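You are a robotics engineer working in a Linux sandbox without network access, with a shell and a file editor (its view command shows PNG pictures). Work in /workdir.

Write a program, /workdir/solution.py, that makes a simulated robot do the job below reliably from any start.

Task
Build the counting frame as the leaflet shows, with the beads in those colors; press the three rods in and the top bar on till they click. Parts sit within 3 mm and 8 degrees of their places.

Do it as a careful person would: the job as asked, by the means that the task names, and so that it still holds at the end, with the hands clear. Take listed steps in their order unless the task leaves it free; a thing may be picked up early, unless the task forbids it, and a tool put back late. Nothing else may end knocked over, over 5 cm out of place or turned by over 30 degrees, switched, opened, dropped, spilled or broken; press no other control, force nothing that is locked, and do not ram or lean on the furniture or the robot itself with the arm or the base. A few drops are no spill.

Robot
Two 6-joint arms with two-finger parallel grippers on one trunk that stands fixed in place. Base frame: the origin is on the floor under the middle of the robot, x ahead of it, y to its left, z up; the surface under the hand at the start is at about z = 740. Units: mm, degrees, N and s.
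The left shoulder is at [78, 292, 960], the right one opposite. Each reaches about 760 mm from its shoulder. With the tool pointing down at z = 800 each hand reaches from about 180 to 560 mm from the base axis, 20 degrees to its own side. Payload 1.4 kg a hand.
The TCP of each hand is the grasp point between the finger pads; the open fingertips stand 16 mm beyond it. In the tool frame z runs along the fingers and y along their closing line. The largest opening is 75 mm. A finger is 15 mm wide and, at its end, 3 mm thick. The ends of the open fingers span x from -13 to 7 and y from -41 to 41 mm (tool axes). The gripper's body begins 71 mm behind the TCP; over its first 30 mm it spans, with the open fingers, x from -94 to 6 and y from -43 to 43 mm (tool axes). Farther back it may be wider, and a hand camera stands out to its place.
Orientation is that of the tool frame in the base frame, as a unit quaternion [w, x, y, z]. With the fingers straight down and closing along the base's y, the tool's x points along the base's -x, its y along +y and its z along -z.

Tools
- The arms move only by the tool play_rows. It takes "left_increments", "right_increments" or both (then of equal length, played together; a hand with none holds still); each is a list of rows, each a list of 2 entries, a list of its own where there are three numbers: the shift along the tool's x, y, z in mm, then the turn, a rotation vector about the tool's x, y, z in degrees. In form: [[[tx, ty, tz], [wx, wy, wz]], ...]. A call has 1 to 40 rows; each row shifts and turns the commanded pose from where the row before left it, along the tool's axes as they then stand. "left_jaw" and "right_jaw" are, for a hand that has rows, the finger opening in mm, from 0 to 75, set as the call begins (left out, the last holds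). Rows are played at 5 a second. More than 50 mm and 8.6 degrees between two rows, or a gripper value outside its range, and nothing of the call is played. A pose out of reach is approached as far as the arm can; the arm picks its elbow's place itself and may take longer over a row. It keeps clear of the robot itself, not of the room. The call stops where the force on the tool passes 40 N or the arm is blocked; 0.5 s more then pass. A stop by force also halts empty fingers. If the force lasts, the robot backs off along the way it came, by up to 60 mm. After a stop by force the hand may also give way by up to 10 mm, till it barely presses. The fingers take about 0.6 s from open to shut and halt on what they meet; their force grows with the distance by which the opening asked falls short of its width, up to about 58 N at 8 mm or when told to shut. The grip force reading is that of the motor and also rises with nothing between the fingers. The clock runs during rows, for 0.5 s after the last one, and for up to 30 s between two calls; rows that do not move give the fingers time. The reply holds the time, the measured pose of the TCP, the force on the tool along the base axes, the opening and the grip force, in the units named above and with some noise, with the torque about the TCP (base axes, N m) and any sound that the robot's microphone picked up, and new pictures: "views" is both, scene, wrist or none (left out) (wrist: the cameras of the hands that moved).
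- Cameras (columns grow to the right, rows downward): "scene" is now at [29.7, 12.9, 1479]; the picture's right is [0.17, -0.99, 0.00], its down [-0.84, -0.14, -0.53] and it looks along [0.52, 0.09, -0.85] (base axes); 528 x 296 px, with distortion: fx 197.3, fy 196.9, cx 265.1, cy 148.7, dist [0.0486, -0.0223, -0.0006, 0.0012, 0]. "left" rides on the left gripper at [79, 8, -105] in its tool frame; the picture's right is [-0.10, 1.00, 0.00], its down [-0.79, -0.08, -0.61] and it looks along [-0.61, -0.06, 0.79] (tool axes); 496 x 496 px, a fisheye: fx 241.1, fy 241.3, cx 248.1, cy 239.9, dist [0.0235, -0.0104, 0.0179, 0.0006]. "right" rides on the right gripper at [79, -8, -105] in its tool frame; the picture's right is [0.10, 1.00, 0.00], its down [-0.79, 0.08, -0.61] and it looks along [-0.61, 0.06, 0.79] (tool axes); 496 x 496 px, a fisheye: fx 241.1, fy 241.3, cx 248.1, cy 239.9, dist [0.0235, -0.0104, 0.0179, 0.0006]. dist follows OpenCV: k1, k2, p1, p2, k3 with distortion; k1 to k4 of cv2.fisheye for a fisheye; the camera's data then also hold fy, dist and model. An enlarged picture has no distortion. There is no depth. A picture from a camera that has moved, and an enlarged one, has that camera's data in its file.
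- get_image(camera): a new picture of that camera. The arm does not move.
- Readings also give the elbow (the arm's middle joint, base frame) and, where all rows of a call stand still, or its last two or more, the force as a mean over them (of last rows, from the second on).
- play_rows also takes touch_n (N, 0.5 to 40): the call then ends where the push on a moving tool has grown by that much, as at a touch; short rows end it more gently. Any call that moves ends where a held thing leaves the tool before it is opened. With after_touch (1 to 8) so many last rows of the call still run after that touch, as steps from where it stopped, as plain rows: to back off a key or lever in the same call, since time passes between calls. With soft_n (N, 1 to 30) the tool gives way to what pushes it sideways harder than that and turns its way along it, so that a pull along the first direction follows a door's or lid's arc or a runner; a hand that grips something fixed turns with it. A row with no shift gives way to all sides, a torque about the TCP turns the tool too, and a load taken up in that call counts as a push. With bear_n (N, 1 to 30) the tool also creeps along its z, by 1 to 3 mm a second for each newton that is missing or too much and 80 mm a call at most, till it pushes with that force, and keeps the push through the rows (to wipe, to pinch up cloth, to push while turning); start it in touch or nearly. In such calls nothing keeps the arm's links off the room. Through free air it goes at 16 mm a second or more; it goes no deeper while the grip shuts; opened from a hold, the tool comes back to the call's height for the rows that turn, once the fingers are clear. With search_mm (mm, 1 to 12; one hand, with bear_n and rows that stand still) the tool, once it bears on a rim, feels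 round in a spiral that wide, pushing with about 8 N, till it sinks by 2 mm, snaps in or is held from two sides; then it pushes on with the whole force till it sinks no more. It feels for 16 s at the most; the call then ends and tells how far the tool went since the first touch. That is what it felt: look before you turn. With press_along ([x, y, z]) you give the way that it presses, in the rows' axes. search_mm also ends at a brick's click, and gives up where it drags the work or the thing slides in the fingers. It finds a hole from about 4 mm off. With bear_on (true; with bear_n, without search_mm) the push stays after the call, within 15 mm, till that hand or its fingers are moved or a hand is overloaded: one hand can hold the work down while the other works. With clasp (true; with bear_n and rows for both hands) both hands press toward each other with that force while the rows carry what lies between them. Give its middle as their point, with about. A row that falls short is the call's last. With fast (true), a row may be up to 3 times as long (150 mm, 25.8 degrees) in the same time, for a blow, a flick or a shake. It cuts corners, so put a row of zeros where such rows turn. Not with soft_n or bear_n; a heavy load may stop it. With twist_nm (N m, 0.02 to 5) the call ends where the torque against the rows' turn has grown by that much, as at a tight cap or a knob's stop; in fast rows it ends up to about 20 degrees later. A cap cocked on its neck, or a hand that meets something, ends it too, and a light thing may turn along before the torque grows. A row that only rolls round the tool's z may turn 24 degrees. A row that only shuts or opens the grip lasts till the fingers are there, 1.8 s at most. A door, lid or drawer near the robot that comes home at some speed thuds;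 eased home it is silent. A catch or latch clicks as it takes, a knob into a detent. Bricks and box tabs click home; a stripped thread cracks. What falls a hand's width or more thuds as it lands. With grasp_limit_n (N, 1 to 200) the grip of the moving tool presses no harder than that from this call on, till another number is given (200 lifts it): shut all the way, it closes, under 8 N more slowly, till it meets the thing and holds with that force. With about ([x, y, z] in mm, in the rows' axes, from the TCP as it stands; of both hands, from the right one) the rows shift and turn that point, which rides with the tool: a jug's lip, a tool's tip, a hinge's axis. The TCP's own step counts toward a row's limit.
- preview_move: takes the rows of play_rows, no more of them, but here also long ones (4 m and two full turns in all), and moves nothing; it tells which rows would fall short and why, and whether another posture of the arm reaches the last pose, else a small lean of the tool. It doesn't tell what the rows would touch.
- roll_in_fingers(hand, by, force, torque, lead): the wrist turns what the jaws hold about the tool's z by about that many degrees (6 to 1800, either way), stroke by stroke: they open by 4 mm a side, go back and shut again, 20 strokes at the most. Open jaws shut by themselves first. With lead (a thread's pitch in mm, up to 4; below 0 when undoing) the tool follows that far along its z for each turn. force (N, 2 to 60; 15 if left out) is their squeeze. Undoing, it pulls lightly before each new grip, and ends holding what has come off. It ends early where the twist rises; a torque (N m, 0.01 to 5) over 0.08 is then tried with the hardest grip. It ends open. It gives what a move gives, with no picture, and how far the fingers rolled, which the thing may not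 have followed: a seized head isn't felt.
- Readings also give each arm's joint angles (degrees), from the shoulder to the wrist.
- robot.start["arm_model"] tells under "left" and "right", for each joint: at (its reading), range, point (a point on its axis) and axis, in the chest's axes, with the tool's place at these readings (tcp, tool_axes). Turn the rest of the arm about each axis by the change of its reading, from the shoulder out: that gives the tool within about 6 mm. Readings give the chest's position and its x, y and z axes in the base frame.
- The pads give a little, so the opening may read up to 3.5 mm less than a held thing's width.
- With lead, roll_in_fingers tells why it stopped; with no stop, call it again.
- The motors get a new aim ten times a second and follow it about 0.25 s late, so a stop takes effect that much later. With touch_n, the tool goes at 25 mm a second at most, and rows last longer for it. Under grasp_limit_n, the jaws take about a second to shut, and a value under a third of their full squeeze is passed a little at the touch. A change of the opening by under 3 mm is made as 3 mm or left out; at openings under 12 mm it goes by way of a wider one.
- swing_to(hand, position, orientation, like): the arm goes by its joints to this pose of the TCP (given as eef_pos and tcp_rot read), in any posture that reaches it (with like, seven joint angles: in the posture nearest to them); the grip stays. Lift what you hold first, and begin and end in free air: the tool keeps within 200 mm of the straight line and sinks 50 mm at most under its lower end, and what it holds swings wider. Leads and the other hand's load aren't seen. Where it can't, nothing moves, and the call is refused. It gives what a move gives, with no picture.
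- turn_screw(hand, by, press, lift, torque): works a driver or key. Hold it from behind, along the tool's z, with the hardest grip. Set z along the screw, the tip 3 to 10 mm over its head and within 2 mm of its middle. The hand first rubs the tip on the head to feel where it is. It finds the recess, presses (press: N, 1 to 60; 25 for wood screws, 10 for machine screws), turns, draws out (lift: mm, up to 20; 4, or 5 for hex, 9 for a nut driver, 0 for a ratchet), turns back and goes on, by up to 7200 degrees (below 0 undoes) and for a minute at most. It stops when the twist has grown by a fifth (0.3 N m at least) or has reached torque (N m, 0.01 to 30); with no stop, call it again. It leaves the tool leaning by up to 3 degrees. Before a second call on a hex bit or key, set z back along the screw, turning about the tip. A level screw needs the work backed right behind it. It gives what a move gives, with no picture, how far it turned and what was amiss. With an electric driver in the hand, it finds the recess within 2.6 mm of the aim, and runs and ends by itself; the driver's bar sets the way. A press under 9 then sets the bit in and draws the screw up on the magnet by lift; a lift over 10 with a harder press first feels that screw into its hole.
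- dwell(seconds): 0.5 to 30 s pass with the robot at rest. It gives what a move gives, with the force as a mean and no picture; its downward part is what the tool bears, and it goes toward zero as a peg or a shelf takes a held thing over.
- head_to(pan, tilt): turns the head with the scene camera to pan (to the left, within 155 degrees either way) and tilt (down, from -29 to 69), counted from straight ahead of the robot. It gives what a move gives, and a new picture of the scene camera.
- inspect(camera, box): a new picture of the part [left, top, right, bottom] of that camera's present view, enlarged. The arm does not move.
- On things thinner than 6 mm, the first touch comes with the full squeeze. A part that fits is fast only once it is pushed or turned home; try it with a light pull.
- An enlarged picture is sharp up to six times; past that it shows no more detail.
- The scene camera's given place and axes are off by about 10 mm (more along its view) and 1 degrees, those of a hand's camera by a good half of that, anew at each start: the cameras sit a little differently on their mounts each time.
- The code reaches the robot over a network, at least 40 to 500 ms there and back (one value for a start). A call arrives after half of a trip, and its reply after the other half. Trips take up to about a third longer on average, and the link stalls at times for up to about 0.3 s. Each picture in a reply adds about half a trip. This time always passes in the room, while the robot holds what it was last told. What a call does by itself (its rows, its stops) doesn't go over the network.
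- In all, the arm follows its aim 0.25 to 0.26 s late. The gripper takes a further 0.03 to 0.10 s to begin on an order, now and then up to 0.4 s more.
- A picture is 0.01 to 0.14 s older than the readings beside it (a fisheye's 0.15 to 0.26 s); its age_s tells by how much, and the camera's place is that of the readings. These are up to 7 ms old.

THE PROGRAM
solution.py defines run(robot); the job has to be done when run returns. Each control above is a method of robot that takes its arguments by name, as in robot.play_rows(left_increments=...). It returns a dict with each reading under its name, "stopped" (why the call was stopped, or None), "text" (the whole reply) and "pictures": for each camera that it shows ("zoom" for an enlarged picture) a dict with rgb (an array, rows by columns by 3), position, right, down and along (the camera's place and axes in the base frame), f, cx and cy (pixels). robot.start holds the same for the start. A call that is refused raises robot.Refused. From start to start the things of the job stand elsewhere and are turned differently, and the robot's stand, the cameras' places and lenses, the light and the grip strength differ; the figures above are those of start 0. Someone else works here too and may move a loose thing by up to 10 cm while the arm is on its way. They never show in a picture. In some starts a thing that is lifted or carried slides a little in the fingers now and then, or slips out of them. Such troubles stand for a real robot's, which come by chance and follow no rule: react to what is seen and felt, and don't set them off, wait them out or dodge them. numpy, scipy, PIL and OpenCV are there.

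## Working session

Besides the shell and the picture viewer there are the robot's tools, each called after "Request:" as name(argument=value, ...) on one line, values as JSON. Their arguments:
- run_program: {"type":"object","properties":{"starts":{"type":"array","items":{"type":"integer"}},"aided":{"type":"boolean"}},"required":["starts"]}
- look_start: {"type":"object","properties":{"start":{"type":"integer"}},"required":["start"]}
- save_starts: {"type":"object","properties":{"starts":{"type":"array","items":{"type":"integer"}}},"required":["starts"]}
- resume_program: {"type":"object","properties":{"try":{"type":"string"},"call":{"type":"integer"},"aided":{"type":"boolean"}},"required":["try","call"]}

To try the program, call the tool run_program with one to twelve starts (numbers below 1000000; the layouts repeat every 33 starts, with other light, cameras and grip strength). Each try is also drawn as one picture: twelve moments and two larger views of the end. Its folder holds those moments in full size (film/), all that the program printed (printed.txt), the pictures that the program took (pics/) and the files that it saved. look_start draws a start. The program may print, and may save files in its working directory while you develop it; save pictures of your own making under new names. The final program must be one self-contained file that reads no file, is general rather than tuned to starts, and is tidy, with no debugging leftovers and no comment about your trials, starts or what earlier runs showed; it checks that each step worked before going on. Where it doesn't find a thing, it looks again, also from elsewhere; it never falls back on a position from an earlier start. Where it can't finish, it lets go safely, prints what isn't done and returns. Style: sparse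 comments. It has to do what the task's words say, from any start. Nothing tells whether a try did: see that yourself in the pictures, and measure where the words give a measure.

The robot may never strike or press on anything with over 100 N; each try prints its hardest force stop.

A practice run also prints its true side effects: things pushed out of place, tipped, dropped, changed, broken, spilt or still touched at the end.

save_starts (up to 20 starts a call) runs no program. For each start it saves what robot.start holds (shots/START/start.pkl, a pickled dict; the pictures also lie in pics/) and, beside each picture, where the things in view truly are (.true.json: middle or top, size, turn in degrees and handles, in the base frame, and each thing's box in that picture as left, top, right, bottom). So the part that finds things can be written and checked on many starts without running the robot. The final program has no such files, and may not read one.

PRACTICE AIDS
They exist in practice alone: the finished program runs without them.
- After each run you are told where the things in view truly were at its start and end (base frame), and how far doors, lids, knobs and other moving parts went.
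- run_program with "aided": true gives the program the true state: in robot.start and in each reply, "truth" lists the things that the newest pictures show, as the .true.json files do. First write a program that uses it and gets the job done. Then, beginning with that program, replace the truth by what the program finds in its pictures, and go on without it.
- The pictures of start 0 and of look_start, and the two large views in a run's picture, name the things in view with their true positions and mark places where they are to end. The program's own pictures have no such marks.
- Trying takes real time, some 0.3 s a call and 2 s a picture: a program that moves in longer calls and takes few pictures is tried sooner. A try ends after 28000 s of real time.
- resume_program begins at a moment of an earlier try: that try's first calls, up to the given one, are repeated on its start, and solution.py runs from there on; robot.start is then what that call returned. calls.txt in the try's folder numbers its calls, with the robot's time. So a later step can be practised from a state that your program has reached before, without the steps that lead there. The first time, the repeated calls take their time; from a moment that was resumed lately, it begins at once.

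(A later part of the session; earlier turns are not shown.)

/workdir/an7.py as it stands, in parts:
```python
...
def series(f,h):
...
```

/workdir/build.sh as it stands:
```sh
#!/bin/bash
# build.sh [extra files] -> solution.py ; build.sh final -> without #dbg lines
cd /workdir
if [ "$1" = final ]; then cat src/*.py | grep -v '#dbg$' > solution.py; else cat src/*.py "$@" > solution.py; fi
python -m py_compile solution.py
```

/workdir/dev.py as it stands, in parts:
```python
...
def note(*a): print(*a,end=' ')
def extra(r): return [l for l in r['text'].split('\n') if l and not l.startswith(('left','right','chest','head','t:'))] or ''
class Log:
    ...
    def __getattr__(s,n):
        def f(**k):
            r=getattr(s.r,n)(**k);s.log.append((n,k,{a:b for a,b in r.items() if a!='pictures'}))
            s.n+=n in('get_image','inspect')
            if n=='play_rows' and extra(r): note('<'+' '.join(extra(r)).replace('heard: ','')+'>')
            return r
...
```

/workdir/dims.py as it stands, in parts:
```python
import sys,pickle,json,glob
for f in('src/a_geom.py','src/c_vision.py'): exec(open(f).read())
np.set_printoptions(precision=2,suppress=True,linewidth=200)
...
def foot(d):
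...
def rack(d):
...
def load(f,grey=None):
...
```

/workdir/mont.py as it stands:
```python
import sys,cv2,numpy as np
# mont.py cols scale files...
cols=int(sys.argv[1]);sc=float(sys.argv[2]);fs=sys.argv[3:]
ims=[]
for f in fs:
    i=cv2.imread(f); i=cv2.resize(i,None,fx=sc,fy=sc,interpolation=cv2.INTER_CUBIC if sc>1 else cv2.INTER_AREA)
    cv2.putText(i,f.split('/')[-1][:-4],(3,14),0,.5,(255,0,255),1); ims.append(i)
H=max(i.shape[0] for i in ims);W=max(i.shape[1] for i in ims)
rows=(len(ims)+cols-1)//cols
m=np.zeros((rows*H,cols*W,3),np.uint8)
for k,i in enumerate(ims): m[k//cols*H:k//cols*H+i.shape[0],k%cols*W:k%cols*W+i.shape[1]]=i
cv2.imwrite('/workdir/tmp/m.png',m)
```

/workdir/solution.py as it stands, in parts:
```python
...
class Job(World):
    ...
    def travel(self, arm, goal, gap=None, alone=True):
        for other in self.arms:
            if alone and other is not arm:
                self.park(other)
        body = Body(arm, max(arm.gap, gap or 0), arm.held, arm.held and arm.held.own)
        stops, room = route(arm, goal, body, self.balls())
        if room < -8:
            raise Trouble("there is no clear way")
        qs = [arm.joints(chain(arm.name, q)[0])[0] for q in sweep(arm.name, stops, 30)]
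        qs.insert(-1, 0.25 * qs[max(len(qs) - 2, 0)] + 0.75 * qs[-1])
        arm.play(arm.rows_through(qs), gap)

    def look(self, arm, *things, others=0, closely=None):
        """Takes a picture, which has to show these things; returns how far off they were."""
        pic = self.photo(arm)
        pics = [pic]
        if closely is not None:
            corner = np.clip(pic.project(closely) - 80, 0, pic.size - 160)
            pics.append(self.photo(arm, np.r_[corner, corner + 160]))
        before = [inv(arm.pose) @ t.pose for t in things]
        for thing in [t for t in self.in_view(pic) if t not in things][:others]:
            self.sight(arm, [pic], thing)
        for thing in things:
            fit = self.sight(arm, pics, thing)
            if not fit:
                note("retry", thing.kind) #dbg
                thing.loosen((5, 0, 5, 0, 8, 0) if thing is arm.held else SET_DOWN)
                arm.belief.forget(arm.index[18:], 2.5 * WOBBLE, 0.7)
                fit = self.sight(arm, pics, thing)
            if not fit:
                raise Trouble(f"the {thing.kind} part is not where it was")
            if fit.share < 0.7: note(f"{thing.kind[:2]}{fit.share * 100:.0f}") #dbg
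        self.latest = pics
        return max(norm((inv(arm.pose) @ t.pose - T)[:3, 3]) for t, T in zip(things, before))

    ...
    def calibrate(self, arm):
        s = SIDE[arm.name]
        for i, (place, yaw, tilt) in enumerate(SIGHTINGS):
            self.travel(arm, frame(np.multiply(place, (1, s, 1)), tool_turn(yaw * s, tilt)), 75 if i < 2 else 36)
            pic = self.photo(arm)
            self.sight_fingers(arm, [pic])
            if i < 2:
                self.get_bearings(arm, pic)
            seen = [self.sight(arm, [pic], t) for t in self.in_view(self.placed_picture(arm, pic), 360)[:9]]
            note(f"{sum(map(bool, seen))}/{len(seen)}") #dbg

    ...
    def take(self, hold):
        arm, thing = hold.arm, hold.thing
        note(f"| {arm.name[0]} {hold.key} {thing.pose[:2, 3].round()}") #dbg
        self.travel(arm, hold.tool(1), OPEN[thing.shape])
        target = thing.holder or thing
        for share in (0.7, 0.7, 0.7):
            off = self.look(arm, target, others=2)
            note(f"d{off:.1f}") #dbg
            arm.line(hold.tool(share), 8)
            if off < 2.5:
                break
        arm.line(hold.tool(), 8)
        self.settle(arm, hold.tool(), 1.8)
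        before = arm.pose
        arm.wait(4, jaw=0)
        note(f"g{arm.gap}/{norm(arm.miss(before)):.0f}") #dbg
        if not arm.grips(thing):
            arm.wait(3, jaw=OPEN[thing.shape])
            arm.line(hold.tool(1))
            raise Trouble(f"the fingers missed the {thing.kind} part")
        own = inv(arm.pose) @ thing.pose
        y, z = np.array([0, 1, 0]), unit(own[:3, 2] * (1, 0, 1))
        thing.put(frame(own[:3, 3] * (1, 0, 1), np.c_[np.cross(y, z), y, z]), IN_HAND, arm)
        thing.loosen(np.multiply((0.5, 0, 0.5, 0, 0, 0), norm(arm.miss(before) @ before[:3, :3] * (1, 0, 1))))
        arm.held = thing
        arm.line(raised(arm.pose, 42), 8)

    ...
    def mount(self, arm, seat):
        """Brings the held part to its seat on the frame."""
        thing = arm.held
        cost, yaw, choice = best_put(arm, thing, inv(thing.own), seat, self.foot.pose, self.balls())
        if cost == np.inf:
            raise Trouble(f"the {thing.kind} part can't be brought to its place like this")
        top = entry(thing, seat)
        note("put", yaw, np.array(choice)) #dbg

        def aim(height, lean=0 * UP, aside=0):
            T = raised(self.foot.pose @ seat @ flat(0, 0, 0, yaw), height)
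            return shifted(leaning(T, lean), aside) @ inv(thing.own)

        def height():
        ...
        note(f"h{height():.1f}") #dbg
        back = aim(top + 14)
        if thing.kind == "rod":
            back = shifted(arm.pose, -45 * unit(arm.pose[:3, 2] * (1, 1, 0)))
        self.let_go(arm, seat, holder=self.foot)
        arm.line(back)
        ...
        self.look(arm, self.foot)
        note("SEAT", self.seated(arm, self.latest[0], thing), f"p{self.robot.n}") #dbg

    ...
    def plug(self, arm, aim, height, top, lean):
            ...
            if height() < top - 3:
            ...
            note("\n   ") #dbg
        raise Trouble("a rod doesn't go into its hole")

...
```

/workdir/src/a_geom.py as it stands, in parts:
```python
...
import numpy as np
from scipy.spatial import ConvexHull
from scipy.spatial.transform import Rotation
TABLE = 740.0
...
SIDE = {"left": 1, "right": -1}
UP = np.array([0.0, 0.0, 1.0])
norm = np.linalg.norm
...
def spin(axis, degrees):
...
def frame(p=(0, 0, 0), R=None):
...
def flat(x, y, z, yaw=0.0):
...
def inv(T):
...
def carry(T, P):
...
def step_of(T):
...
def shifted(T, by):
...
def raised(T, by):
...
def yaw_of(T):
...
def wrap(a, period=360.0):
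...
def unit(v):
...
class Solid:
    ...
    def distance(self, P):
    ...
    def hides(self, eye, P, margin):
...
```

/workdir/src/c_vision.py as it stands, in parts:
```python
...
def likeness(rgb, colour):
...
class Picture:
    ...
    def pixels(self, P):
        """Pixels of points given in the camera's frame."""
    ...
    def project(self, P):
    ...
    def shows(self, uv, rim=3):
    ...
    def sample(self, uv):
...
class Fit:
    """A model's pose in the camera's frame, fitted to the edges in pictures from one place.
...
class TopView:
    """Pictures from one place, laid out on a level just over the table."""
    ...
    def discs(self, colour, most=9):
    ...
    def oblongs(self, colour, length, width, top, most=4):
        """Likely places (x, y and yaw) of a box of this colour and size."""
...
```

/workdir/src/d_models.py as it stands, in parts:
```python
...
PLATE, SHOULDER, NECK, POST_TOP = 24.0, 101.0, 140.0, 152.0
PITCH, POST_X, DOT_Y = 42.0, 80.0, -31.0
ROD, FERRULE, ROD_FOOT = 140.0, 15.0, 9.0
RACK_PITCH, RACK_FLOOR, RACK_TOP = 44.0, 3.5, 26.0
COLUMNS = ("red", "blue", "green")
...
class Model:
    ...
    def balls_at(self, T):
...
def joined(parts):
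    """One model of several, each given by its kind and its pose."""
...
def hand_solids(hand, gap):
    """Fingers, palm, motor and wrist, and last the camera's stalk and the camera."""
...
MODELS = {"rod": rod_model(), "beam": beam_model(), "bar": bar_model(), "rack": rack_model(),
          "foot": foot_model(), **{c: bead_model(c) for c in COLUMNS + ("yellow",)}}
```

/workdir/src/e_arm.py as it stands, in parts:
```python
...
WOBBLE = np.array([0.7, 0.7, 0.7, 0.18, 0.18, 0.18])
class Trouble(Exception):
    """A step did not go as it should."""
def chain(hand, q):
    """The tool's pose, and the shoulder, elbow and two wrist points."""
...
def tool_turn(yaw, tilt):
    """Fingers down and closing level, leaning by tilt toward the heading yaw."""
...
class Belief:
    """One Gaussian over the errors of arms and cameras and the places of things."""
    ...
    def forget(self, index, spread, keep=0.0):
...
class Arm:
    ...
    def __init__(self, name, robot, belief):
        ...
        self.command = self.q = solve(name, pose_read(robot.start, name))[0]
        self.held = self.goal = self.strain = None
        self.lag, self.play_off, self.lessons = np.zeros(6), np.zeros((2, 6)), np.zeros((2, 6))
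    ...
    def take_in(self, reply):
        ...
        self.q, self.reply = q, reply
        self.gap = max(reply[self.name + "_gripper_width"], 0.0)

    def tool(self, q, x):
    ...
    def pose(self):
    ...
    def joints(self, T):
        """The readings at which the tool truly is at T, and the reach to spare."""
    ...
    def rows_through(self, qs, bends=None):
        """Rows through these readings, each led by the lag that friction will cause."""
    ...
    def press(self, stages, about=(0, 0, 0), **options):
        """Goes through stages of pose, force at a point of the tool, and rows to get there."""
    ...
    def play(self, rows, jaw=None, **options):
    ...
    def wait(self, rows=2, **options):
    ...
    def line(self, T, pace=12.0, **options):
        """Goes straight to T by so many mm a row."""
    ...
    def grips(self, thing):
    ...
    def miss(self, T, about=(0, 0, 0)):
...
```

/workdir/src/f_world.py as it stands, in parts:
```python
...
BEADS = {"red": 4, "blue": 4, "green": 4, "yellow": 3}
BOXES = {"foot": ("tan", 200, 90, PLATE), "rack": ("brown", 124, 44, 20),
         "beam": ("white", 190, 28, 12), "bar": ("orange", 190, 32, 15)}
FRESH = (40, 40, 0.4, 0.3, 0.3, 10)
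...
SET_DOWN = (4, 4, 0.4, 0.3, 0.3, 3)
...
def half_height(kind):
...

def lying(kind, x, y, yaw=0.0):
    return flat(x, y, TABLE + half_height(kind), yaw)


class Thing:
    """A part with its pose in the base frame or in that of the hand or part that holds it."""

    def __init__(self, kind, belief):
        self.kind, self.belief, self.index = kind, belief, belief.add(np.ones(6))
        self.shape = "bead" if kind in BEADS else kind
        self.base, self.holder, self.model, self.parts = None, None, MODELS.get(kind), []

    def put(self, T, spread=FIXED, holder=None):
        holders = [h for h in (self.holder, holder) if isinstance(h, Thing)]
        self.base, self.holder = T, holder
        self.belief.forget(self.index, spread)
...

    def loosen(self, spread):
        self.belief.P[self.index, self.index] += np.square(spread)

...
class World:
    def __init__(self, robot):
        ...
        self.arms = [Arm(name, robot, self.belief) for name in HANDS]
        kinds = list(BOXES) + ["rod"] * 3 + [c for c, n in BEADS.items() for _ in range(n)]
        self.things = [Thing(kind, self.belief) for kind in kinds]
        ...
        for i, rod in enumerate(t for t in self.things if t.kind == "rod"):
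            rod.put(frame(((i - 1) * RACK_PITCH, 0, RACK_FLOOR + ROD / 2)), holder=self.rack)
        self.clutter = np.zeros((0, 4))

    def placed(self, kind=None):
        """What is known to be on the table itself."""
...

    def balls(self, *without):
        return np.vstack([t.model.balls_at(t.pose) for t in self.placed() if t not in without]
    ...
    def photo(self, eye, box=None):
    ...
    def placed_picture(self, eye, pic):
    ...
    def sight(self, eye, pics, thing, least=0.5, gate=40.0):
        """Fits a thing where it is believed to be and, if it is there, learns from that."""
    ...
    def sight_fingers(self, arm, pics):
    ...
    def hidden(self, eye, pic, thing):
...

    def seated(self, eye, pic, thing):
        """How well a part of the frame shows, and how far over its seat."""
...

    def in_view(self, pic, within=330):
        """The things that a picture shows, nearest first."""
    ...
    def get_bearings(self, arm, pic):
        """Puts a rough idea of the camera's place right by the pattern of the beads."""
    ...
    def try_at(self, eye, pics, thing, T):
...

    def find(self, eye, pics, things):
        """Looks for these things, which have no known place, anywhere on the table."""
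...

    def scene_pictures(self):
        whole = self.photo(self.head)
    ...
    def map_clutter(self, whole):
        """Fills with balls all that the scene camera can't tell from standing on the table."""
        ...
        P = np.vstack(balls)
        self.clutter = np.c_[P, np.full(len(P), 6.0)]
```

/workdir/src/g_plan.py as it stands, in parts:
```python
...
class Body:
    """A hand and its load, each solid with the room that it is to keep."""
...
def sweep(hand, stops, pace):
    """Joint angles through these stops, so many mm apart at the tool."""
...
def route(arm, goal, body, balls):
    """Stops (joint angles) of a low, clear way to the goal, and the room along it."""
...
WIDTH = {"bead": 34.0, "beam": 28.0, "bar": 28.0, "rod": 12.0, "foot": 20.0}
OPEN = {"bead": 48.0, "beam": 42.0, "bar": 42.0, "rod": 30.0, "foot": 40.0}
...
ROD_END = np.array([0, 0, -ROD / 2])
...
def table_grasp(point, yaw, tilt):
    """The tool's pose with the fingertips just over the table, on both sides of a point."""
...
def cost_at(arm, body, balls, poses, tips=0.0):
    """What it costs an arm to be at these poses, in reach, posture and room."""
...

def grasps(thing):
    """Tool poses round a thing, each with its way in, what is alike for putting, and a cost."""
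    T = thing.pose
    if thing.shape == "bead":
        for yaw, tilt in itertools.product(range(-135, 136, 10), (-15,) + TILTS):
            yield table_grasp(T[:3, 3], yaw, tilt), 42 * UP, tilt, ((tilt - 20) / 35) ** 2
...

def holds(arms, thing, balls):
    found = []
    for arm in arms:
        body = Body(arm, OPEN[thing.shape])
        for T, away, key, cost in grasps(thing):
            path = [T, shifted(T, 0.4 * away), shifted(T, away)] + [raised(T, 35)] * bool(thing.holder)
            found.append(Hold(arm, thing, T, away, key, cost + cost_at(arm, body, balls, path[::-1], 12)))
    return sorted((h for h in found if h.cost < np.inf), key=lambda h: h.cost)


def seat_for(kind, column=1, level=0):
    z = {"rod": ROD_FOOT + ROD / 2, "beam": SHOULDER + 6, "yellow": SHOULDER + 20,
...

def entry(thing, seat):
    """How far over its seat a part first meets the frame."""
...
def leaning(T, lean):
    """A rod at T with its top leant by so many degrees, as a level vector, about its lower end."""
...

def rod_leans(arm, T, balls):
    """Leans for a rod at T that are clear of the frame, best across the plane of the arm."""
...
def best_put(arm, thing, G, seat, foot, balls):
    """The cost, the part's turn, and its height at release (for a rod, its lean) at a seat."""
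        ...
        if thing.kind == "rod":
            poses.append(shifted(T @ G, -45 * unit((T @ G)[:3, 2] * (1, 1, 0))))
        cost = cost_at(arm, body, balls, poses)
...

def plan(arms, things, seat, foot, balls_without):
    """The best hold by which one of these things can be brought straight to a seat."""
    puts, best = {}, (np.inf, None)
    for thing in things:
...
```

View /workdir/tmp/m.png

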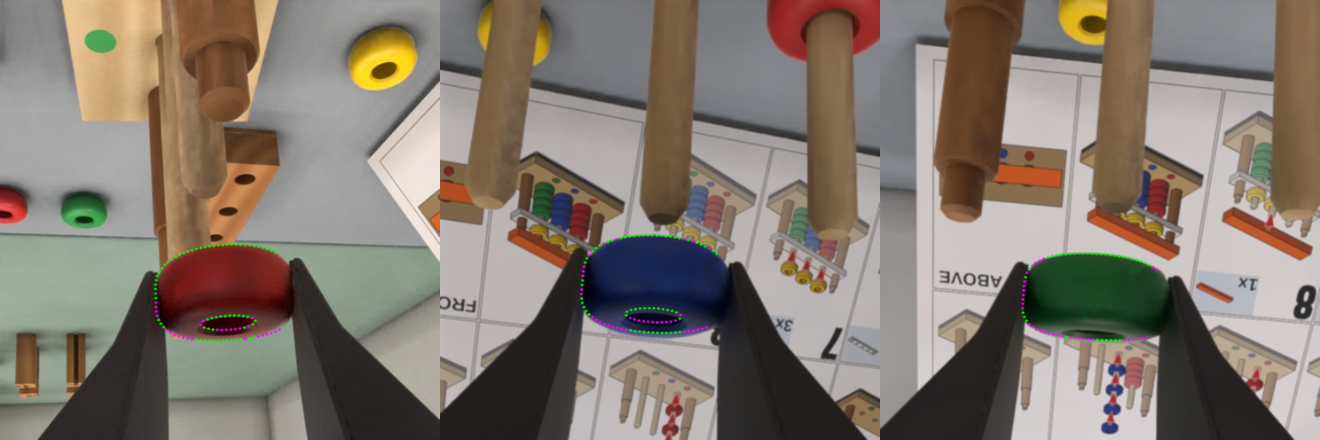

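```bash
cd /workdir && python - <<'E'
p='src/f_world.py';s=open(p).read()
s=s.replace('''def lying(kind, x, y, yaw=0.0):
    return flat(x, y, TABLE + half_height(kind), yaw)
''','''def lying(kind, x, y, yaw=0.0):
    if kind == "rod":
        return frame((x, y, TABLE + 6), spin(2, yaw) @ spin(1, 90))
    return flat(x, y, TABLE + half_height(kind), yaw)


def seat_for(kind, column=1, level=0):
    z = {"rod": ROD_FOOT + ROD / 2, "beam": SHOULDER + 6, "yellow": SHOULDER + 20,
         "bar": NECK + 8.5}.get(kind, PLATE + 8 + 16 * level)
    return frame(((column - 1) * PITCH, 0, z))


def slot(i):
    return frame(((i - 1) * RACK_PITCH, 0, RACK_FLOOR + ROD / 2))
''')
s=s.replace("rod.put(frame(((i - 1) * RACK_PITCH, 0, RACK_FLOOR + ROD / 2)), holder=self.rack)","rod.put(slot(i), holder=self.rack)")
s=s.replace('''    def loosen(self, spread):
''','''    def lay(self, T, spread):
        """Puts it on the table; the spread is given as for a thing whose z points up."""
        self.put(T, np.take(spread, (2, 1, 0, 5, 4, 3)) if self.kind == "rod" else spread)

    def lose(self):
        self.last = self.pose[:3, 3]
        self.put(None)

    def loosen(self, spread):
''')
s=s.replace('''        self.base, self.holder, self.model, self.parts = None, None, MODELS.get(kind), []
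''','''        self.base = self.holder = self.last = None
        self.model, self.parts = MODELS.get(kind), []
''')
s=s.replace('''        self.clutter = np.zeros((0, 4))
''','''        self.clutter, self.ground = np.zeros((0, 4)), np.zeros((0, 2))
''')
s=s.replace('''    def balls(self, *without):''','''    def lost(self, kind=None):
        return [t for t in self.things if t.base is None and kind in (None, t.kind)]

    def balls(self, *without):''')
a=s.index('    def seated(');b=s.index('    def in_view(')
s=s[:a]+'''    def shows_seated(self, arm, pics, kind, seat):
        """Whether a part of this kind is at this seat of the frame; None if that can't be seen."""
        camera = self.placed_picture(arm, pics[0]).pose
        T = inv(camera) @ self.foot.pose @ seat
        others = joined([("foot", np.eye(4))] + [(t.kind, t.base) for t in self.foot.parts
                                                 if not np.allclose(t.base, seat)])
        screens = [(solid, inv(self.foot.pose) @ camera, 0.3) for solid in others.solids]
        screens += [(solid, arm.mount(self.belief.x[arm.index]), 0.8)
                    for solid in hand_solids(arm.name, round(arm.gap))[:7]]
        if kind not in BEADS:
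            fit = Fit(pics, MODELS[kind], T, np.diag(np.square([0.7, 0.7, 5, 1, 2, 0.5])), screens, 7)
            off = step_of(inv(T) @ fit.pose)
            note(f"seat {fit.share:.2f}/{fit.count}", off[[2, 4]]) #dbg
            return fit.share > 0.5 and abs(off[2]) + 1.4 * abs(off[4]) < 3.5 if fit.count or fit.share else None
        toward = unit(inv(T)[:3, 3] * (1, 1, 0))
        P = carry(T, [17 * spin(2, a) @ toward + z * UP for a in (-10, 0, 10) for z in (-2, 0, 2)])
        for solid, to_solid, margin in screens:
            P = P[~solid.hides(to_solid[:3, 3], carry(to_solid, P), margin)] if len(P) else P
        uv = pics[-1].pixels(P)
        uv = uv[pics[-1].shows(uv)]
        if len(uv) >= 5: note(f"seat {likeness(pics[-1].sample(uv[None]), kind).mean():.2f}") #dbg
        return likeness(pics[-1].sample(uv[None]), kind).mean() > 0.45 if len(uv) >= 5 else None

'''+s[b:]
a=s.index('    def find(');b=s.index('    def scene_pictures(')
s=s[:a]+'''    def places_for(self, kind, view):
        if kind in BEADS:
            return view.discs(kind)
        colour, length, width, top = BOXES[kind]
        return [lying(kind, x, y, yaw + half) for x, y, yaw in view.oblongs(colour, length, width, TABLE + top)
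                for half in ((0,) if kind in ("beam", "bar") else (0, 180))]

    def is_taken(self, T):
        return any(solid.distance(carry(inv(t.pose), T[:3, 3])) < (8 if t.kind in BEADS else 2)
                   for t in self.placed() for solid in t.model.solids)

    def find(self, eye, pics):
        """Looks anywhere on the table for the things that have no known place."""
        view = TopView([self.placed_picture(eye, pic) for pic in pics])
        for kind in list(BOXES) + list(BEADS):
            if not self.lost(kind):
                continue
            self.placed_picture(eye, pics[0])
            first = self.lost(kind)[0]
            fits = [(self.try_at(eye, pics, first, T), T) for T in self.places_for(kind, view)]
            far = [0 if first.last is None else max(0, norm(T[:2, 3] - first.last[:2]) - 120) for _, T in fits]
            for i in np.argsort([d / 800 - fit.share * fit.count**0.3 for d, (fit, _) in zip(far, fits)]):
                fit, T = fits[i]
                if fit.share > (0.62 if kind in BEADS else 0.72) and fit.count >= 12 and not self.is_taken(T):
                    for thing in self.lost(kind)[:1]:
                        thing.lay(T, FRESH)
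                        if not self.sight(eye, pics, thing, 0.45):
                            thing.put(None)

'''+s[b:]
s=s.replace('''"bar": ("orange", 190, 32, 15)}''','''"bar": ("orange", 190, 32, 15), "rod": ("tan", 140, 12, 6)}''')
s=s.replace('''kinds = list(BOXES) + ["rod"] * 3 +''','''kinds = list(BOXES) + ["rod"] * 2 +''')
s=s.replace('''        self.clutter = np.c_[P, np.full(len(P), 6.0)]
''','''        self.clutter = np.c_[P, np.full(len(P), 6.0)]
        if len(self.placed()) > 10 and not len(self.ground):
            hull = ConvexHull(np.vstack([t.model.balls_at(t.pose)[:, :2] for t in self.placed()])).equations
            self.ground = grid[(grid[..., :2] @ hull[:, :2].T + hull[:, 2]).max(-1) < 0][:, :2]
''')
open(p,'w').write(s)

p='src/g_plan.py';s=open(p).read()
a=s.index('def seat_for(');b=s.index('def entry(')
s=s[:a]+s[b:]
s=s.replace('''def grasps(thing):''','''def grasps(thing, finely):''')
s=s.replace('''    if thing.shape == "bead":
        for yaw, tilt in itertools.product(range(-135''','''    if thing.shape == "bead" and finely:
        for yaw, tilt, back in itertools.product(range(-90, 91, 3), range(30, 55, 2), (0, 14)):
            yield table_grasp(T[:3, 3], yaw, tilt), 28 * UP - back * spin(2, yaw)[:, 0], tilt, 1
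    elif thing.shape == "bead":
        for yaw, tilt in itertools.product(range(-135''')
s=s.replace('''def holds(arms, thing, balls):
    found = []''','''def holds(arms, thing, balls, finely=False):
    found = []''').replace("in grasps(thing):","in grasps(thing, finely):")
s=s.replace('''    return sorted((h for h in found if h.cost < np.inf), key=lambda h: h.cost)
''','''    found = sorted((h for h in found if h.cost < np.inf), key=lambda h: h.cost)
    return found if found or finely or thing.shape != "bead" else holds(arms, thing, balls, True)
''')
s=s.replace('''def plan(arms, things, seat, foot, balls_without):
    """The best hold by which one of these things can be brought straight to a seat."""
    puts, best = {}, (np.inf, None)''','''def best_lay(arm, thing, G, spot, balls):
    """The cost of laying a part at this spot of the table, and its pose there."""
    body, best = Body(arm, OPEN[thing.shape]), (np.inf, spot)
    for yaw in range(0, 360, 15 if thing.shape == "bead" else 180):
        T = spot @ flat(0, 0, 0, yaw)
        cost = cost_at(arm, body, balls, [raised(T, z) @ G for z in (40, 15, 2)], 12)
        best = (cost, T) if cost < best[0] else best
    return best


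def plan(arms, things, seat, foot, balls_without, puts):
    """The best hold by which one of these things can be brought straight to a seat."""
    best = (np.inf, None)''')
open(p,'w').write(s)

p='src/e_arm.py';s=open(p).read()
s=s.replace("self.held = self.goal = self.strain = None","self.held = self.goal = self.strain = self.way_out = None\n        self.clicks = 0")
s=s.replace('''        self.gap = max(reply''','''        self.clicks += any(sound in str(reply.get("heard")) for sound in ("click", "snap"))
        self.gap = max(reply''')
open(p,'w').write(s)
p='src/a_geom.py';s=open(p).read()
s=s.replace("import ConvexHull","import ConvexHull, cKDTree");open(p,'w').write(s)
import pickle
L=pickle.load(open('runs/016_start0/log.pkl','rb'))
print([{k:v for k,v in r.items() if 'snap' in str(v) and k!='text'} for n,k,r in L if 'snap' in r.get('text','')])
E
cat > src/h_job.py <<'E'
# ---------------------------------------------------------------- the job

STEPS = ([("rod", c, 0) for c in range(3)]
         + [(colour, c, level) for c, colour in enumerate(COLUMNS) for level in range(4)]
         + [("beam", 1, 0)] + [("yellow", c, 0) for c in range(3)] + [("bar", 1, 0)])
PARKED = {name: frame((210, 470 * s, 1000), tool_turn(20 * s, 0)) for name, s in SIDE.items()}
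SIGHTINGS = (((330, 170, 960), -15, 0), ((360, 20, 940), -70, 15),
             ((330, 280, 880), 0, -10), ((430, 240, 900), -20, 35))
LOOKOUTS = (((480, 120, 950), -25, 0), ((520, 320, 930), 0, 0), ((560, 60, 960), -35, 25),
            ((620, 300, 950), 0, 25), ((330, 60, 930), -30, -10), ((330, 330, 930), 10, -10))
IN_HAND = np.array([2, 0.3, 2, 0.7, 2, 0.7])
TRIES = 7


class Job(World):
    # ------------------------------------------------------------ moving and looking

    def park(self, arm):
        if norm(arm.miss(PARKED[arm.name])) > 25:
            self.travel(arm, PARKED[arm.name], alone=False)

    def travel(self, arm, goal, gap=None, alone=True):
        for other in self.arms:
            if alone and other is not arm:
                self.park(other)
        body = Body(arm, max(arm.gap, gap or 0), arm.held, arm.held and arm.held.own)
        stops, room = route(arm, goal, body, self.balls())
        if room < 0: note(f"room{room:.0f}") #dbg
        if room < -12:
            raise Trouble("there is no clear way")
        qs = [arm.joints(chain(arm.name, q)[0])[0] for q in sweep(arm.name, stops, 30)]
        qs.insert(-1, 0.25 * qs[max(len(qs) - 2, 0)] + 0.75 * qs[-1])
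        arm.play(arm.rows_through(qs), gap)

    def settle(self, arm, T, within, about=(0, 0, 0)):
        for _ in range(3):
            if norm(arm.miss(T, about) * (1, 1, 0.5)) > within:
                arm.line(T, 6)
        if norm(arm.miss(T, about)) > 3: note("m", arm.miss(T, about)) #dbg

    def look(self, arm, *things, others=0, closely=None):
        """Takes pictures, which have to show these things; returns how far off they were."""
        pic = self.photo(arm)
        self.pics = [pic]
        if closely is not None:
            corner = np.clip(pic.project(closely) - 80, 0, pic.size - 160)
            self.pics.append(self.photo(arm, np.r_[corner, corner + 160]))
        before = [inv(arm.pose) @ t.pose for t in things]
        for thing in [t for t in self.in_view(pic) if t not in things][:others]:
            self.sight(arm, [pic], thing)
        for thing in things:
            least = 0.38 if thing is arm.held else 0.5
            fit = self.sight(arm, self.pics, thing, least)
            if not fit:
                note("retry", thing.kind, f"p{self.robot.n}") #dbg
                thing.loosen((6, 0, 6, 0, 10, 0) if thing is arm.held else SET_DOWN)
                self.belief.forget(arm.index[18:], 2.5 * WOBBLE, 0.7)
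                fit = self.sight(arm, self.pics, thing, least)
            if not fit:
                raise Trouble(f"the {thing.kind} part is not where it was")
            if fit.share < least + 0.12: note(f"{thing.kind[:2]}{fit.share * 100:.0f}") #dbg
        off = max(norm((inv(arm.pose) @ t.pose - T)[:3, 3]) for t, T in zip(things, before))
        if off > 3: note(f"d{off:.0f}") #dbg
        return off

    def survey(self):
        for arm in self.arms:
            self.park(arm)
        whole, pics = self.scene_pictures()
        for thing in self.placed():
            if not self.sight(self.head, pics, thing, 0.55) and not self.hidden(self.head, whole, thing):
                note("lost", thing.kind, thing.pose[:2, 3].round()) #dbg
                thing.lose()
        self.find(self.head, pics)
        self.map_clutter(whole)
        if self.lost(): note("missing", [t.kind for t in self.lost()]) #dbg

    def search(self, found):
        """Looks over the table with the hands' cameras till enough is found."""
        for arm in self.arms:
            s = SIDE[arm.name]
            for place, yaw, tilt in LOOKOUTS:
                if found():
                    return
                note("search") #dbg
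                self.travel(arm, frame(np.multiply(place, (1, s, 1)), tool_turn(yaw * s, tilt)))
                pic = self.photo(arm)
                for thing in self.in_view(pic)[:4]:
                    self.sight(arm, [pic], thing)
                self.find(arm, [pic])

    def calibrate(self, arm):
        s = SIDE[arm.name]
        for i, (place, yaw, tilt) in enumerate(SIGHTINGS):
            self.travel(arm, frame(np.multiply(place, (1, s, 1)), tool_turn(yaw * s, tilt)), 75 if i < 2 else 36)
            pic = self.photo(arm)
            self.sight_fingers(arm, [pic])
            if i < 2:
                self.get_bearings(arm, pic)
            seen = [self.sight(arm, [pic], t) for t in self.in_view(self.placed_picture(arm, pic), 360)[:9]]
            if sum(map(bool, seen)) < 0.6 * len(seen): note(f"{sum(map(bool, seen))}/{len(seen)}") #dbg

    def recover(self):
        """Backs out of tight places, sees what the hands still hold, and looks at it all anew."""
        for arm in self.arms:
            arm.wait(3)
            if arm.held and not arm.grips(arm.held):
                note("DROPPED") #dbg
                arm.held.lose()
                arm.held = None
            if arm.way_out:
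                (T, gap), arm.way_out = arm.way_out, None
                if not arm.held:
                    arm.wait(3, jaw=gap)
                arm.line(T)
        self.survey()

    # ------------------------------------------------------------ taking and laying down

    def take(self, hold):
        arm, thing = hold.arm, hold.thing
        note(f"{arm.name[0].upper()}{hold.key}".replace(" ", "")) #dbg
        self.travel(arm, hold.tool(1), OPEN[thing.shape])
        arm.way_out = (hold.tool(1), OPEN[thing.shape])
        for _ in range(3):
            off = self.look(arm, thing.holder or thing, others=2)
            arm.line(hold.tool(0.7), 8)
            if off < 2.5:
                break
        arm.line(hold.tool(), 8)
        self.settle(arm, hold.tool(), 1.8)
        before = arm.pose
        arm.wait(4, jaw=0)
        if not arm.grips(thing):
            raise Trouble(f"the fingers missed the {thing.kind} part")
        own = inv(arm.pose) @ thing.pose
        y, z = np.array([0, 1, 0]), unit(own[:3, 2] * (1, 0, 1))
        thing.put(frame(own[:3, 3] * (1, 0, 1), np.c_[np.cross(y, z), y, z]), IN_HAND, arm)
        thing.loosen(np.multiply((0.5, 0, 0.5, 0, 0, 0), norm(arm.miss(before) @ before[:3, :3] * (1, 0, 1))))
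        arm.held = thing
        arm.way_out = (raised(arm.pose, 42) if thing.kind == "rod" else shifted(arm.pose, hold.away), OPEN[thing.shape])
        self.back_out(arm)

    def back_out(self, arm):
        arm.line(arm.way_out[0], 10)
        arm.way_out = None

    def spots(self, arm, thing):
        """Poses where a thing could lie on the table clear of all else, the handiest first."""
        balls = self.balls(thing)
        others, ground = cKDTree(balls[balls[:, 2] < TABLE + 60, :2]), cKDTree(self.ground)
        found = []
        for x, y in self.ground[::7]:
            for yaw in (0,) if thing.shape == "bead" else range(0, 360 if thing.kind == "rod" else 180, 30):
                T = lying(thing.kind, x, y, yaw)
                P = carry(T, thing.model.balls[:, :3])[:, :2]
                room = others.query(P)[0].min()
                if room > 24 and ground.query(P)[0].max() < 8:
                    reach = np.hypot(x - 60, y - 300 * SIDE[arm.name])
                    found.append((abs(reach - 460) / 100 + abs(y) / 400 + 30 / min(room, 60), T))
        return [T for _, T in sorted(found, key=lambda pair: pair[0])]

    def lay_for(self, arm, thing, G, seat=None):
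        """A pose to lay a thing in with this grip, from where it can be brought to the seat."""
        balls, puts, tried = self.balls(thing), {}, []
        stand_in = Thing(thing.kind, Belief())
        for spot in self.spots(arm, thing):
            if any(norm((spot - T)[:3, 3]) < 30 and np.allclose(spot[:3, :3], T[:3, :3]) for T in tried):
                continue
            cost, T = best_lay(arm, thing, G, spot, balls)
            if cost < 5:
                stand_in.put(T)
                if seat is None or plan(self.arms, [stand_in], seat, self.foot.pose, lambda _: balls, puts)[1]:
                    return T
                tried.append(spot)
                if len(tried) > 12:
                    break
        return None

    def lay_down(self, arm, T):
        thing = arm.held
        note("lay", T[:2, 3].round()) #dbg
        self.travel(arm, raised(T, 40) @ inv(thing.own))
        arm.way_out = (arm.pose, OPEN[thing.shape])
        pic = self.photo(arm)
        for seen in [thing] + self.in_view(pic)[:4]:
            self.sight(arm, [pic], seen, 0.4)
        arm.line(raised(T, 10) @ inv(thing.own), 10)
        arm.line(raised(T, -1) @ inv(thing.own), 4)
        arm.wait(3, jaw=OPEN[thing.shape])
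        thing.lay(frame((*thing.pose[:2, 3], T[2, 3]), T[:3, :3]), SET_DOWN)
        arm.held = None
        self.back_out(arm)

    def relay(self, things, seat):
        """Moves one of these things to where it is handier, if it can."""
        for thing in things:
            options = holds(self.arms, thing, self.balls(thing))
            for hold in list({(h.arm, h.key): h for h in options[::-1]}.values())[::-1][:6]:
                T = self.lay_for(hold.arm, thing, hold.G, seat)
                if T is not None:
                    self.take(hold)
                    self.lay_down(hold.arm, best_lay(hold.arm, thing, inv(thing.own), T, self.balls())[1])
                    return True
        return False

    def clear_behind(self):
        """Moves the beads that the growing frame would put out of reach."""
        built = joined([("foot", np.eye(4))] + [(step[0], seat_for(*step)) for step in STEPS[:-2]])
        later = np.vstack([built.balls_at(self.foot.pose), MODELS["rack"].balls_at(self.rack.pose)])
        for bead in [t for t in self.placed() if t.shape == "bead"]:
            options = holds(self.arms, bead, np.vstack([self.balls(bead, self.foot, self.rack), later]))
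            if not options or options[0].cost > 5:
                note("behind", bead.kind, bead.pose[:2, 3].round(), options and round(options[0].cost)) #dbg
                self.relay([bead], None)

    def fetch(self, kind, seat):
        """Returns an arm that holds such a part in a way that can bring it to the seat."""
        for arm in self.arms:
            if arm.held and (arm.held.kind != kind or self.put_for(arm, seat)[0] == np.inf):
                self.put_away(arm)
            if arm.held:
                return arm

        def loose():
            return [t for t in self.things if t.kind == kind and t.base is not None
                    and t not in self.fitted.values() and (t.holder or t).base is not None]

        self.search(loose)
        for _ in range(4):
            hold = plan(self.arms, loose(), seat, self.foot.pose, self.balls, {})[1]
            if hold:
                self.take(hold)
                return hold.arm
            if not self.relay(loose(), seat):
                break
        raise Trouble(f"no {kind} part is within reach" if loose() else f"a {kind} part can't be found")

    def put_away(self, arm):
        T = self.lay_for(arm, arm.held, inv(arm.held.own))
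        if T is None:
            raise Trouble(f"there is no place to lay the {arm.held.kind} part down")
        self.lay_down(arm, T)

    # ------------------------------------------------------------ fitting

    def put_for(self, arm, seat):
        return best_put(arm, arm.held, inv(arm.held.own), seat, self.foot.pose, self.balls())

    def mount(self, arm, step):
        """Brings the held part to its seat on the frame and lets go of it."""
        thing, seat = arm.held, seat_for(*step)
        cost, yaw, choice = self.put_for(arm, seat)
        if cost == np.inf:
            raise Trouble(f"the {thing.kind} part can't be brought to its place like this")
        top, gap = entry(thing, seat), WIDTH[thing.shape] + (16 if thing.kind == "rod" else 6)
        if thing.kind != "rod": note(f"^{choice:.0f}") #dbg

        def aim(height, lean=0 * UP, aside=0):
            T = raised(self.foot.pose @ seat @ flat(0, 0, 0, yaw), height)
            return shifted(leaning(T, lean), aside) @ inv(thing.own)

        def height():
            point = ROD_END * (thing.kind == "rod")
            off = carry(thing.pose, point) - carry(self.foot.pose @ seat, point)
            return off[2] if norm(off[:2]) < 9 else top

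        self.travel(arm, aim(top + 14))
        arm.way_out = (aim(top + 14), gap)
        (self.plug if thing.kind == "rod" else self.thread)(arm, aim, height, top, choice)
        arm.way_out = (backed(arm.pose) if thing.kind == "rod" else aim(top + 14), gap)
        arm.wait(3, jaw=gap)
        arm.held, self.fitted[step] = None, thing
        thing.put(seat, holder=self.foot)
        self.back_out(arm)

    def press_home(self, arm, clicks):
        """Presses the held part down ever harder, till more than so many clicks were heard."""
        T, about = arm.pose, arm.held.own[:3, 3]
        for force in range(6, 35, 4):
            if arm.clicks > clicks or norm(arm.miss(T, about)) > 6 + 0.8 * force:
                break
            arm.press([(T, -force * UP, 4)], about)
        note(f"F{force - 4}:{norm(arm.miss(T, about)):.0f}") #dbg
        arm.press([(T, 0 * UP, 6)], about)
        return arm.clicks > clicks

    def thread(self, arm, aim, height, top, release):
        """Lowers a bead or a bar over the tips and down to where it is let go."""
        thing, clicks = arm.held, arm.clicks
        for _ in range(4):
            for _ in range(3):
                off = self.look(arm, thing, self.foot, closely=raised(thing.pose, -15)[:3, 3])
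                arm.line(aim(top + 7), 5)
                if off < 1.5:
                    break
            self.settle(arm, aim(top + 7), 1.0)
            for level in sorted({max(top - 16, release), release}, reverse=True):
                arm.line(aim(level), 4 if level >= top - 16 else 8)
                if thing.shape != "bead": note(arm.miss(aim(level))) #dbg
                if height() > level + 5:
                    arm.line(aim(level - 2), 4)
                if height() > level + 5:
                    note(f"stuck{top - height():.0f}") #dbg
                    break
            else:
                if thing.kind != "bar" or self.press_home(arm, clicks):
                    return
            arm.line(aim(top + 14), 8)
            thing.loosen(IN_HAND)
        raise Trouble(f"the {thing.kind} part doesn't go on")

    def plug(self, arm, aim, height, top, lean):
        """Sets a rod's leaning end on the rim of its hole, slides it in, rights it and presses."""
        rod, lean, clicks = arm.held, np.array(lean), arm.clicks
        way = unit(lean)
        for dither in (0, 0, 1.5, -1.5, 3, -3):
            side = dither * np.cross(UP, way)
            start = side - 5 * way
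            for _ in range(3):
                arm.line(aim(top + 10, lean, start), 6)
                if self.look(arm, rod, self.foot, closely=carry(rod.pose, ROD_END + 10 * UP)) < 2:
                    break
            end = carry(rod.own, ROD_END)
            arm.line(aim(top + 4, lean, start), 3)
            self.settle(arm, aim(top + 4, lean, start), 1.2, end)
            arm.press([(aim(top, lean, start), 0 * UP, 3), (aim(top - 1, lean, start), -1.5 * UP, 2)], end)
            for push in (0, 0.6, 1.2, 1.8):
                arm.press([(aim(top - 1, lean, side), push * way - 2.5 * UP, 3)], end)
                if arm.miss(aim(top), end) @ way < -4:
                    break
            else:
                arm.press([(aim(top - 3), 1.5 * way - 3 * UP, 8), (aim(top - 6), -3 * UP, 3)], end)
            if height() < top - 3:
                arm.press([(aim(2), -3 * UP, 4)], end)
                if height() < top - 6 and self.press_home(arm, clicks):
                    return
            note(f"miss{height():.0f}") #dbg
            arm.line(raised(arm.pose, top + 12 - height()), 4)
            rod.loosen(IN_HAND / 2)
        raise Trouble("a rod doesn't go into its hole")

    def is_seated(self, arm, step):
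        """Looks at a seat from the frame's long side, from several places if need be."""
        kind, seat = step[0], seat_for(*step)
        body, balls = Body(arm, max(arm.gap, 30)), self.balls()
        square, upper = wrap(yaw_of(self.foot.pose) + 90, 180), raised(seat, half_height(kind))[:3, 3]
        for yaws in ((0, -15, 15, -30, 30), (25, 40, 10), (-25, -40, -10)):
            point = carry(self.foot.pose, upper)
            views = [(frame(point + spin(2, square + yaw) @ (-away, 0, up), tool_turn(square + yaw, 46)),
                      (abs(yaw - yaws[0]) + away + up) / 20)
                     for yaw in yaws for away in (60, 90) for up in (35, 60, 100)]
            cost, i = min((extra + cost_at(arm, body, balls, [T]), i) for i, (T, extra) in enumerate(views))
            if cost < np.inf:
                self.travel(arm, views[i][0], max(arm.gap, 30))
                self.look(arm, self.foot, closely=point if kind in BEADS else None)
                if self.shows_seated(arm, self.pics, kind, seat):
                    return True
        return False

    # ------------------------------------------------------------ the whole

    def begin(self):
        for arm in self.arms:
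            arm.line(PARKED[arm.name], 30)
        self.robot.head_to(pan=-6, tilt=60)
        self.survey()
        for arm in self.arms:
            self.calibrate(arm)
        self.search(lambda: not self.lost())

    def do(self, step):
        self.search(lambda: self.foot.base is not None)
        if self.foot.base is None:
            raise Trouble("the foot can't be found")
        if not self.fitted:
            self.clear_behind()
        if step not in self.fitted:
            self.busy = self.fetch(step[0], seat_for(*step))
            self.mount(self.busy, step)
        if not self.is_seated(self.busy, step):
            self.fitted.pop(step).lose()
            raise Trouble(f"the {step[0]} part is not in its place")

    def persist(self, action, *arguments):
        """Does something, again and again after trouble; returns the last trouble if it fails."""
        trouble = None
        for _ in range(TRIES):
            try:
                if trouble:
                    self.recover()
                action(*arguments)
                return None
            except (Trouble, self.robot.Refused) as error:
                note(f"\n  !! #{len(self.robot.log)} p{self.robot.n} {error} !!") #dbg
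                trouble = error
        return trouble

    def withdraw(self):
        for arm in self.arms:
            if arm.held:
                self.put_away(arm)
            self.park(arm)

    def build(self):
        self.fitted, self.busy = {}, None
        trouble = self.persist(self.begin)
        for step in STEPS:
            note(f"|{step[0][:2]}{step[1]}{step[2]}") #dbg
            trouble = trouble or self.persist(self.do, step)
            if trouble:
                print(f"Not finished, as {trouble}. Still to be fitted:",
                      ", ".join(s[0] for s in STEPS[STEPS.index(step):]))
                break
        else:
            print("The counting frame is built.")
        self.persist(self.withdraw)


def run(robot):
    Job(robot).build()
E
python - <<'E'
p='/workdir/src/g_plan.py';s=open(p).read()
s=s.replace("poses.append(shifted(T @ G, -45 * unit((T @ G)[:3, 2] * (1, 1, 0))))","poses.append(backed(T @ G))")
s=s.replace('''def rod_leans(''','''def backed(T):
    return shifted(T, -45 * unit(T[:3, 2] * (1, 1, 0)))


def rod_leans(''')
open(p,'w').write(s)
p='/workdir/dev.py';s=open(p).read()
s=s.replace("LAST=20\n","TRIES=3\n").replace("or ''\n","or ''\n").replace("if n=='play_rows' and extra(r):","if n=='play_rows' and extra(r) and extra(r)!=['heard: snap']:")
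open(p,'w').write(s)
E
cd /workdir; ./build.sh dev.py
```

```text
[{'heard': 'snap'}, {'heard': 'snap'}, {'heard': 'snap'}]
```

Request:
run_program(starts=[0])

```text
start 0: the program ran to its end; ended at 965 s after 536 calls; force stops 0; side effects: none; picture: runs/018_start0/film.png
truly, at the start (base frame, mm): counting frame foot middle [554.0, -1.0, 816.0], turned -83.0 degrees; red bead middle [458.0, 247.0, 748.0], turned 142.0 degrees; red bead middle [476.0, 163.0, 748.0], turned 104.0 degrees; red bead middle [467.0, -234.0, 748.0], turned -144.0 degrees; red bead middle [539.0, 263.0, 748.0], turned -167.0 degrees; blue bead middle [348.0, 266.0, 748.0], turned 99.0 degrees; blue bead middle [368.0, -242.0, 748.0], turned 130.0 degrees; blue bead middle [395.0, 330.0, 748.0], turned 119.0 degrees; blue bead middle [355.0, 166.0, 748.0], turned 140.0 degrees; green bead middle [324.0, 17.0, 748.0], turned 152.0 degrees; green bead middle [415.0, -164.0, 748.0], turned 47.0 degrees; green bead middle [525.0, -238.0, 748.0], turned -179.0 degrees; green bead middle [340.0, -177.0, 748.0], turned 151.0 degrees; yellow bead middle [675.0, -56.0, 748.0], turned -36.0 degrees; yellow bead middle [338.0, 88.0, 748.0], turned -169.0 degrees; yellow bead middle [671.0, 173.0, 748.0], turned 24.0 degrees
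truly, at the end (base frame, mm): counting frame foot middle [554.0, -1.0, 816.0], turned -83.0 degrees; red bead middle [549.0, 41.0, 788.0], turned 72.0 degrees; red bead middle [549.0, 41.0, 804.0], turned 48.0 degrees; red bead middle [549.0, 41.0, 772.0], turned -143.0 degrees; red bead middle [549.0, 41.0, 820.0], turned 115.0 degrees; blue bead middle [554.0, -1.0, 788.0], turned 40.0 degrees; blue bead middle [554.0, -1.0, 804.0], turned -175.0 degrees; blue bead middle [554.0, 0.0, 820.0], turned 18.0 degrees; blue bead middle [554.0, 0.0, 772.0], turned 91.0 degrees; green bead middle [559.0, -42.0, 772.0], turned 96.0 degrees; green bead middle [558.0, -42.0, 804.0], turned 21.0 degrees; green bead middle [558.0, -42.0, 788.0], turned 174.0 degrees; green bead middle [558.0, -42.0, 820.0], turned 154.0 degrees; yellow bead middle [554.0, 0.0, 860.0], turned -43.0 degrees; yellow bead middle [549.0, 40.0, 860.0], turned 174.0 degrees; yellow bead middle [558.0, -42.0, 860.0], turned -13.0 degrees
|ro00 behind yellow [677. -47.] 6 R44 room-4 d7 ye61 lay [ 494. -140.] room-5 R(45,80) miss14 F14:6 seat 0.97/72 [-0.5  0.2] |ro10 R(45,80) F14:5 seat 0.97/71 [-1.2  0.1] |ro20 R(45,80) F18:7 seat 0.90/66 [-0.8 -0. ] |re00 R48 ^41 seat 1.00 |re01 L35 ^73 d8 seat 1.00 |re02 L35 ^57 fo51 seat 1.00 |re03 L40 ^33 seat 1.00 |bl10 R40 d3 ^73 bl49 seat 1.00 |bl11 R44 d3 ^57 seat 1.00 |bl12 L44 d4 bl59 ^41 seat 1.00 |bl13 L35 ^49 bl46 seat 1.00 |gr20 R44 ^73 seat 1.00 |gr21 R44 ^57 seat 1.00 |gr22 R40 ^49 gr45 gr48 seat 1.00 |gr23 L40 ^49 m [ 1.5 -0.1  2.8] fo60 seat 1.00 |be10 L(44,0) ^0 m [ 2.2 -0.7  4.4] [-0.4 -0.8  6.2] [0.5 0.3 2.3] seat 0.92/166 [-0.6  0. ] |ye00 L28 ^16 seat 0.94 |ye10 L35 ^16 ye48 fo56 seat 0.88 |ye20 L40 ye59 d4 ye50 ^16 ye48 ye43 fo58 seat 0.96 |ba10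 L(48,0) ^0 m [ 0.4 -0.6  4.3] [  0.3  -0.4 -12.5] F14:7 seat 0.96/217 [ 0.6 -0. ] The counting frame is built.

calls 537 real 1080 cpu 76
```

```bash
cd /workdir
cp -r src src_018; P=runs/018_start0/pics; python mont.py 3 0.9 $(ls $P/*.png | sort -t/ -k4 -n | tail -n 3); python - <<'E'
import sys;sys.argv=['x']
from an7 import *
np.set_printoptions(precision=1)
for i,C,T,q,qc,W,r,k in series('runs/018_start0/log.pkl','left'):
    if i>=520: print(i,len(k['left_increments']),'T',T[:3,3],'lag',qc-q,'F',W[:3],r.get('heard',''),r['left_gripper_width'])
E
```

```text
522 2 T [550.3   8.1 919.3] lag [ 0.4 -0.6 -0.9  0.   0.3  0.2] F [ 5.7 -0.9 -0.6]  27.4
523 2 T [549.4   7.9 916.9] lag [ 0.4  1.4 -1.9  0.7 -0.4 -0.4] F [-4.4  1.1 -0.9]  27.4
524 2 T [553.    7.1 914. ] lag [ 0.3  0.2 -0.1 -0.  -0.5 -0. ] F [ 0.1  0.2 -0.9]  27.4
525 2 T [551.7   7.2 914.8] lag [ 0.3 -1.3 -0.2 -0.1 -0.5  0.3] F [ 6.6 -2.3 -0.1]  27.4
526 5 T [551.8   7.  912.6] lag [ 0.4 -0.6  1.3 -1.9 -0.3  0.2] F [ 6.1 -1.5  3.3]  27.4
527 5 T [551.7   4.4 900.8] lag [ 0.3  0.9  0.3 -0.2  0.7 -0.4] F [ 2.3 -0.2  2.5]  27.4
528 4 T [551.5   5.1 898.3] lag [ 0.3  3.2  1.4  3.1  3.2 -0.4] F [2.5 0.1 8.5]  27.4
529 4 T [551.7   6.3 896.8] lag [ 0.4  4.5  2.6  4.8  5.  -0.4] F [ 0.7  0.2 12.5]  27.4
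530 4 T [550.2   7.3 894.4] lag [ 0.5  6.3  2.7  7.2  6.8 -0.5] F [ 0.5  0.3 14.6] snap 27.4
531 6 T [551.4   4.6 899.7] lag [ 0.4  1.3 -0.9  0.9  0.8 -0.6] F [2.1 1.  3.9]  27.4
532 3 T [551.7   5.1 900.1] lag [ 0.5  1.2 -0.7  0.8  0.9 -0.6] F [ 0.2  0.  -0. ]  33.7
533 4 T [552.2   7.5 925. ] lag [ 0.4  0.9 -2.   1.5  0.8 -0. ] F [ 1.2 -0.5 -0.7]  33.7
534 17 T [494.9  -9.8 933.7] lag [ 0.5 -0.7  0.   0.   0.7  0.2] F [ 0.2  1.1 -0.8]  33.7
536 27 T [218.8 472.1 998. ] lag [-0.  -0.7 -0.   0.7 -0.2 -0. ] F [ 1.3  0.7 -0.4]  33.7
```

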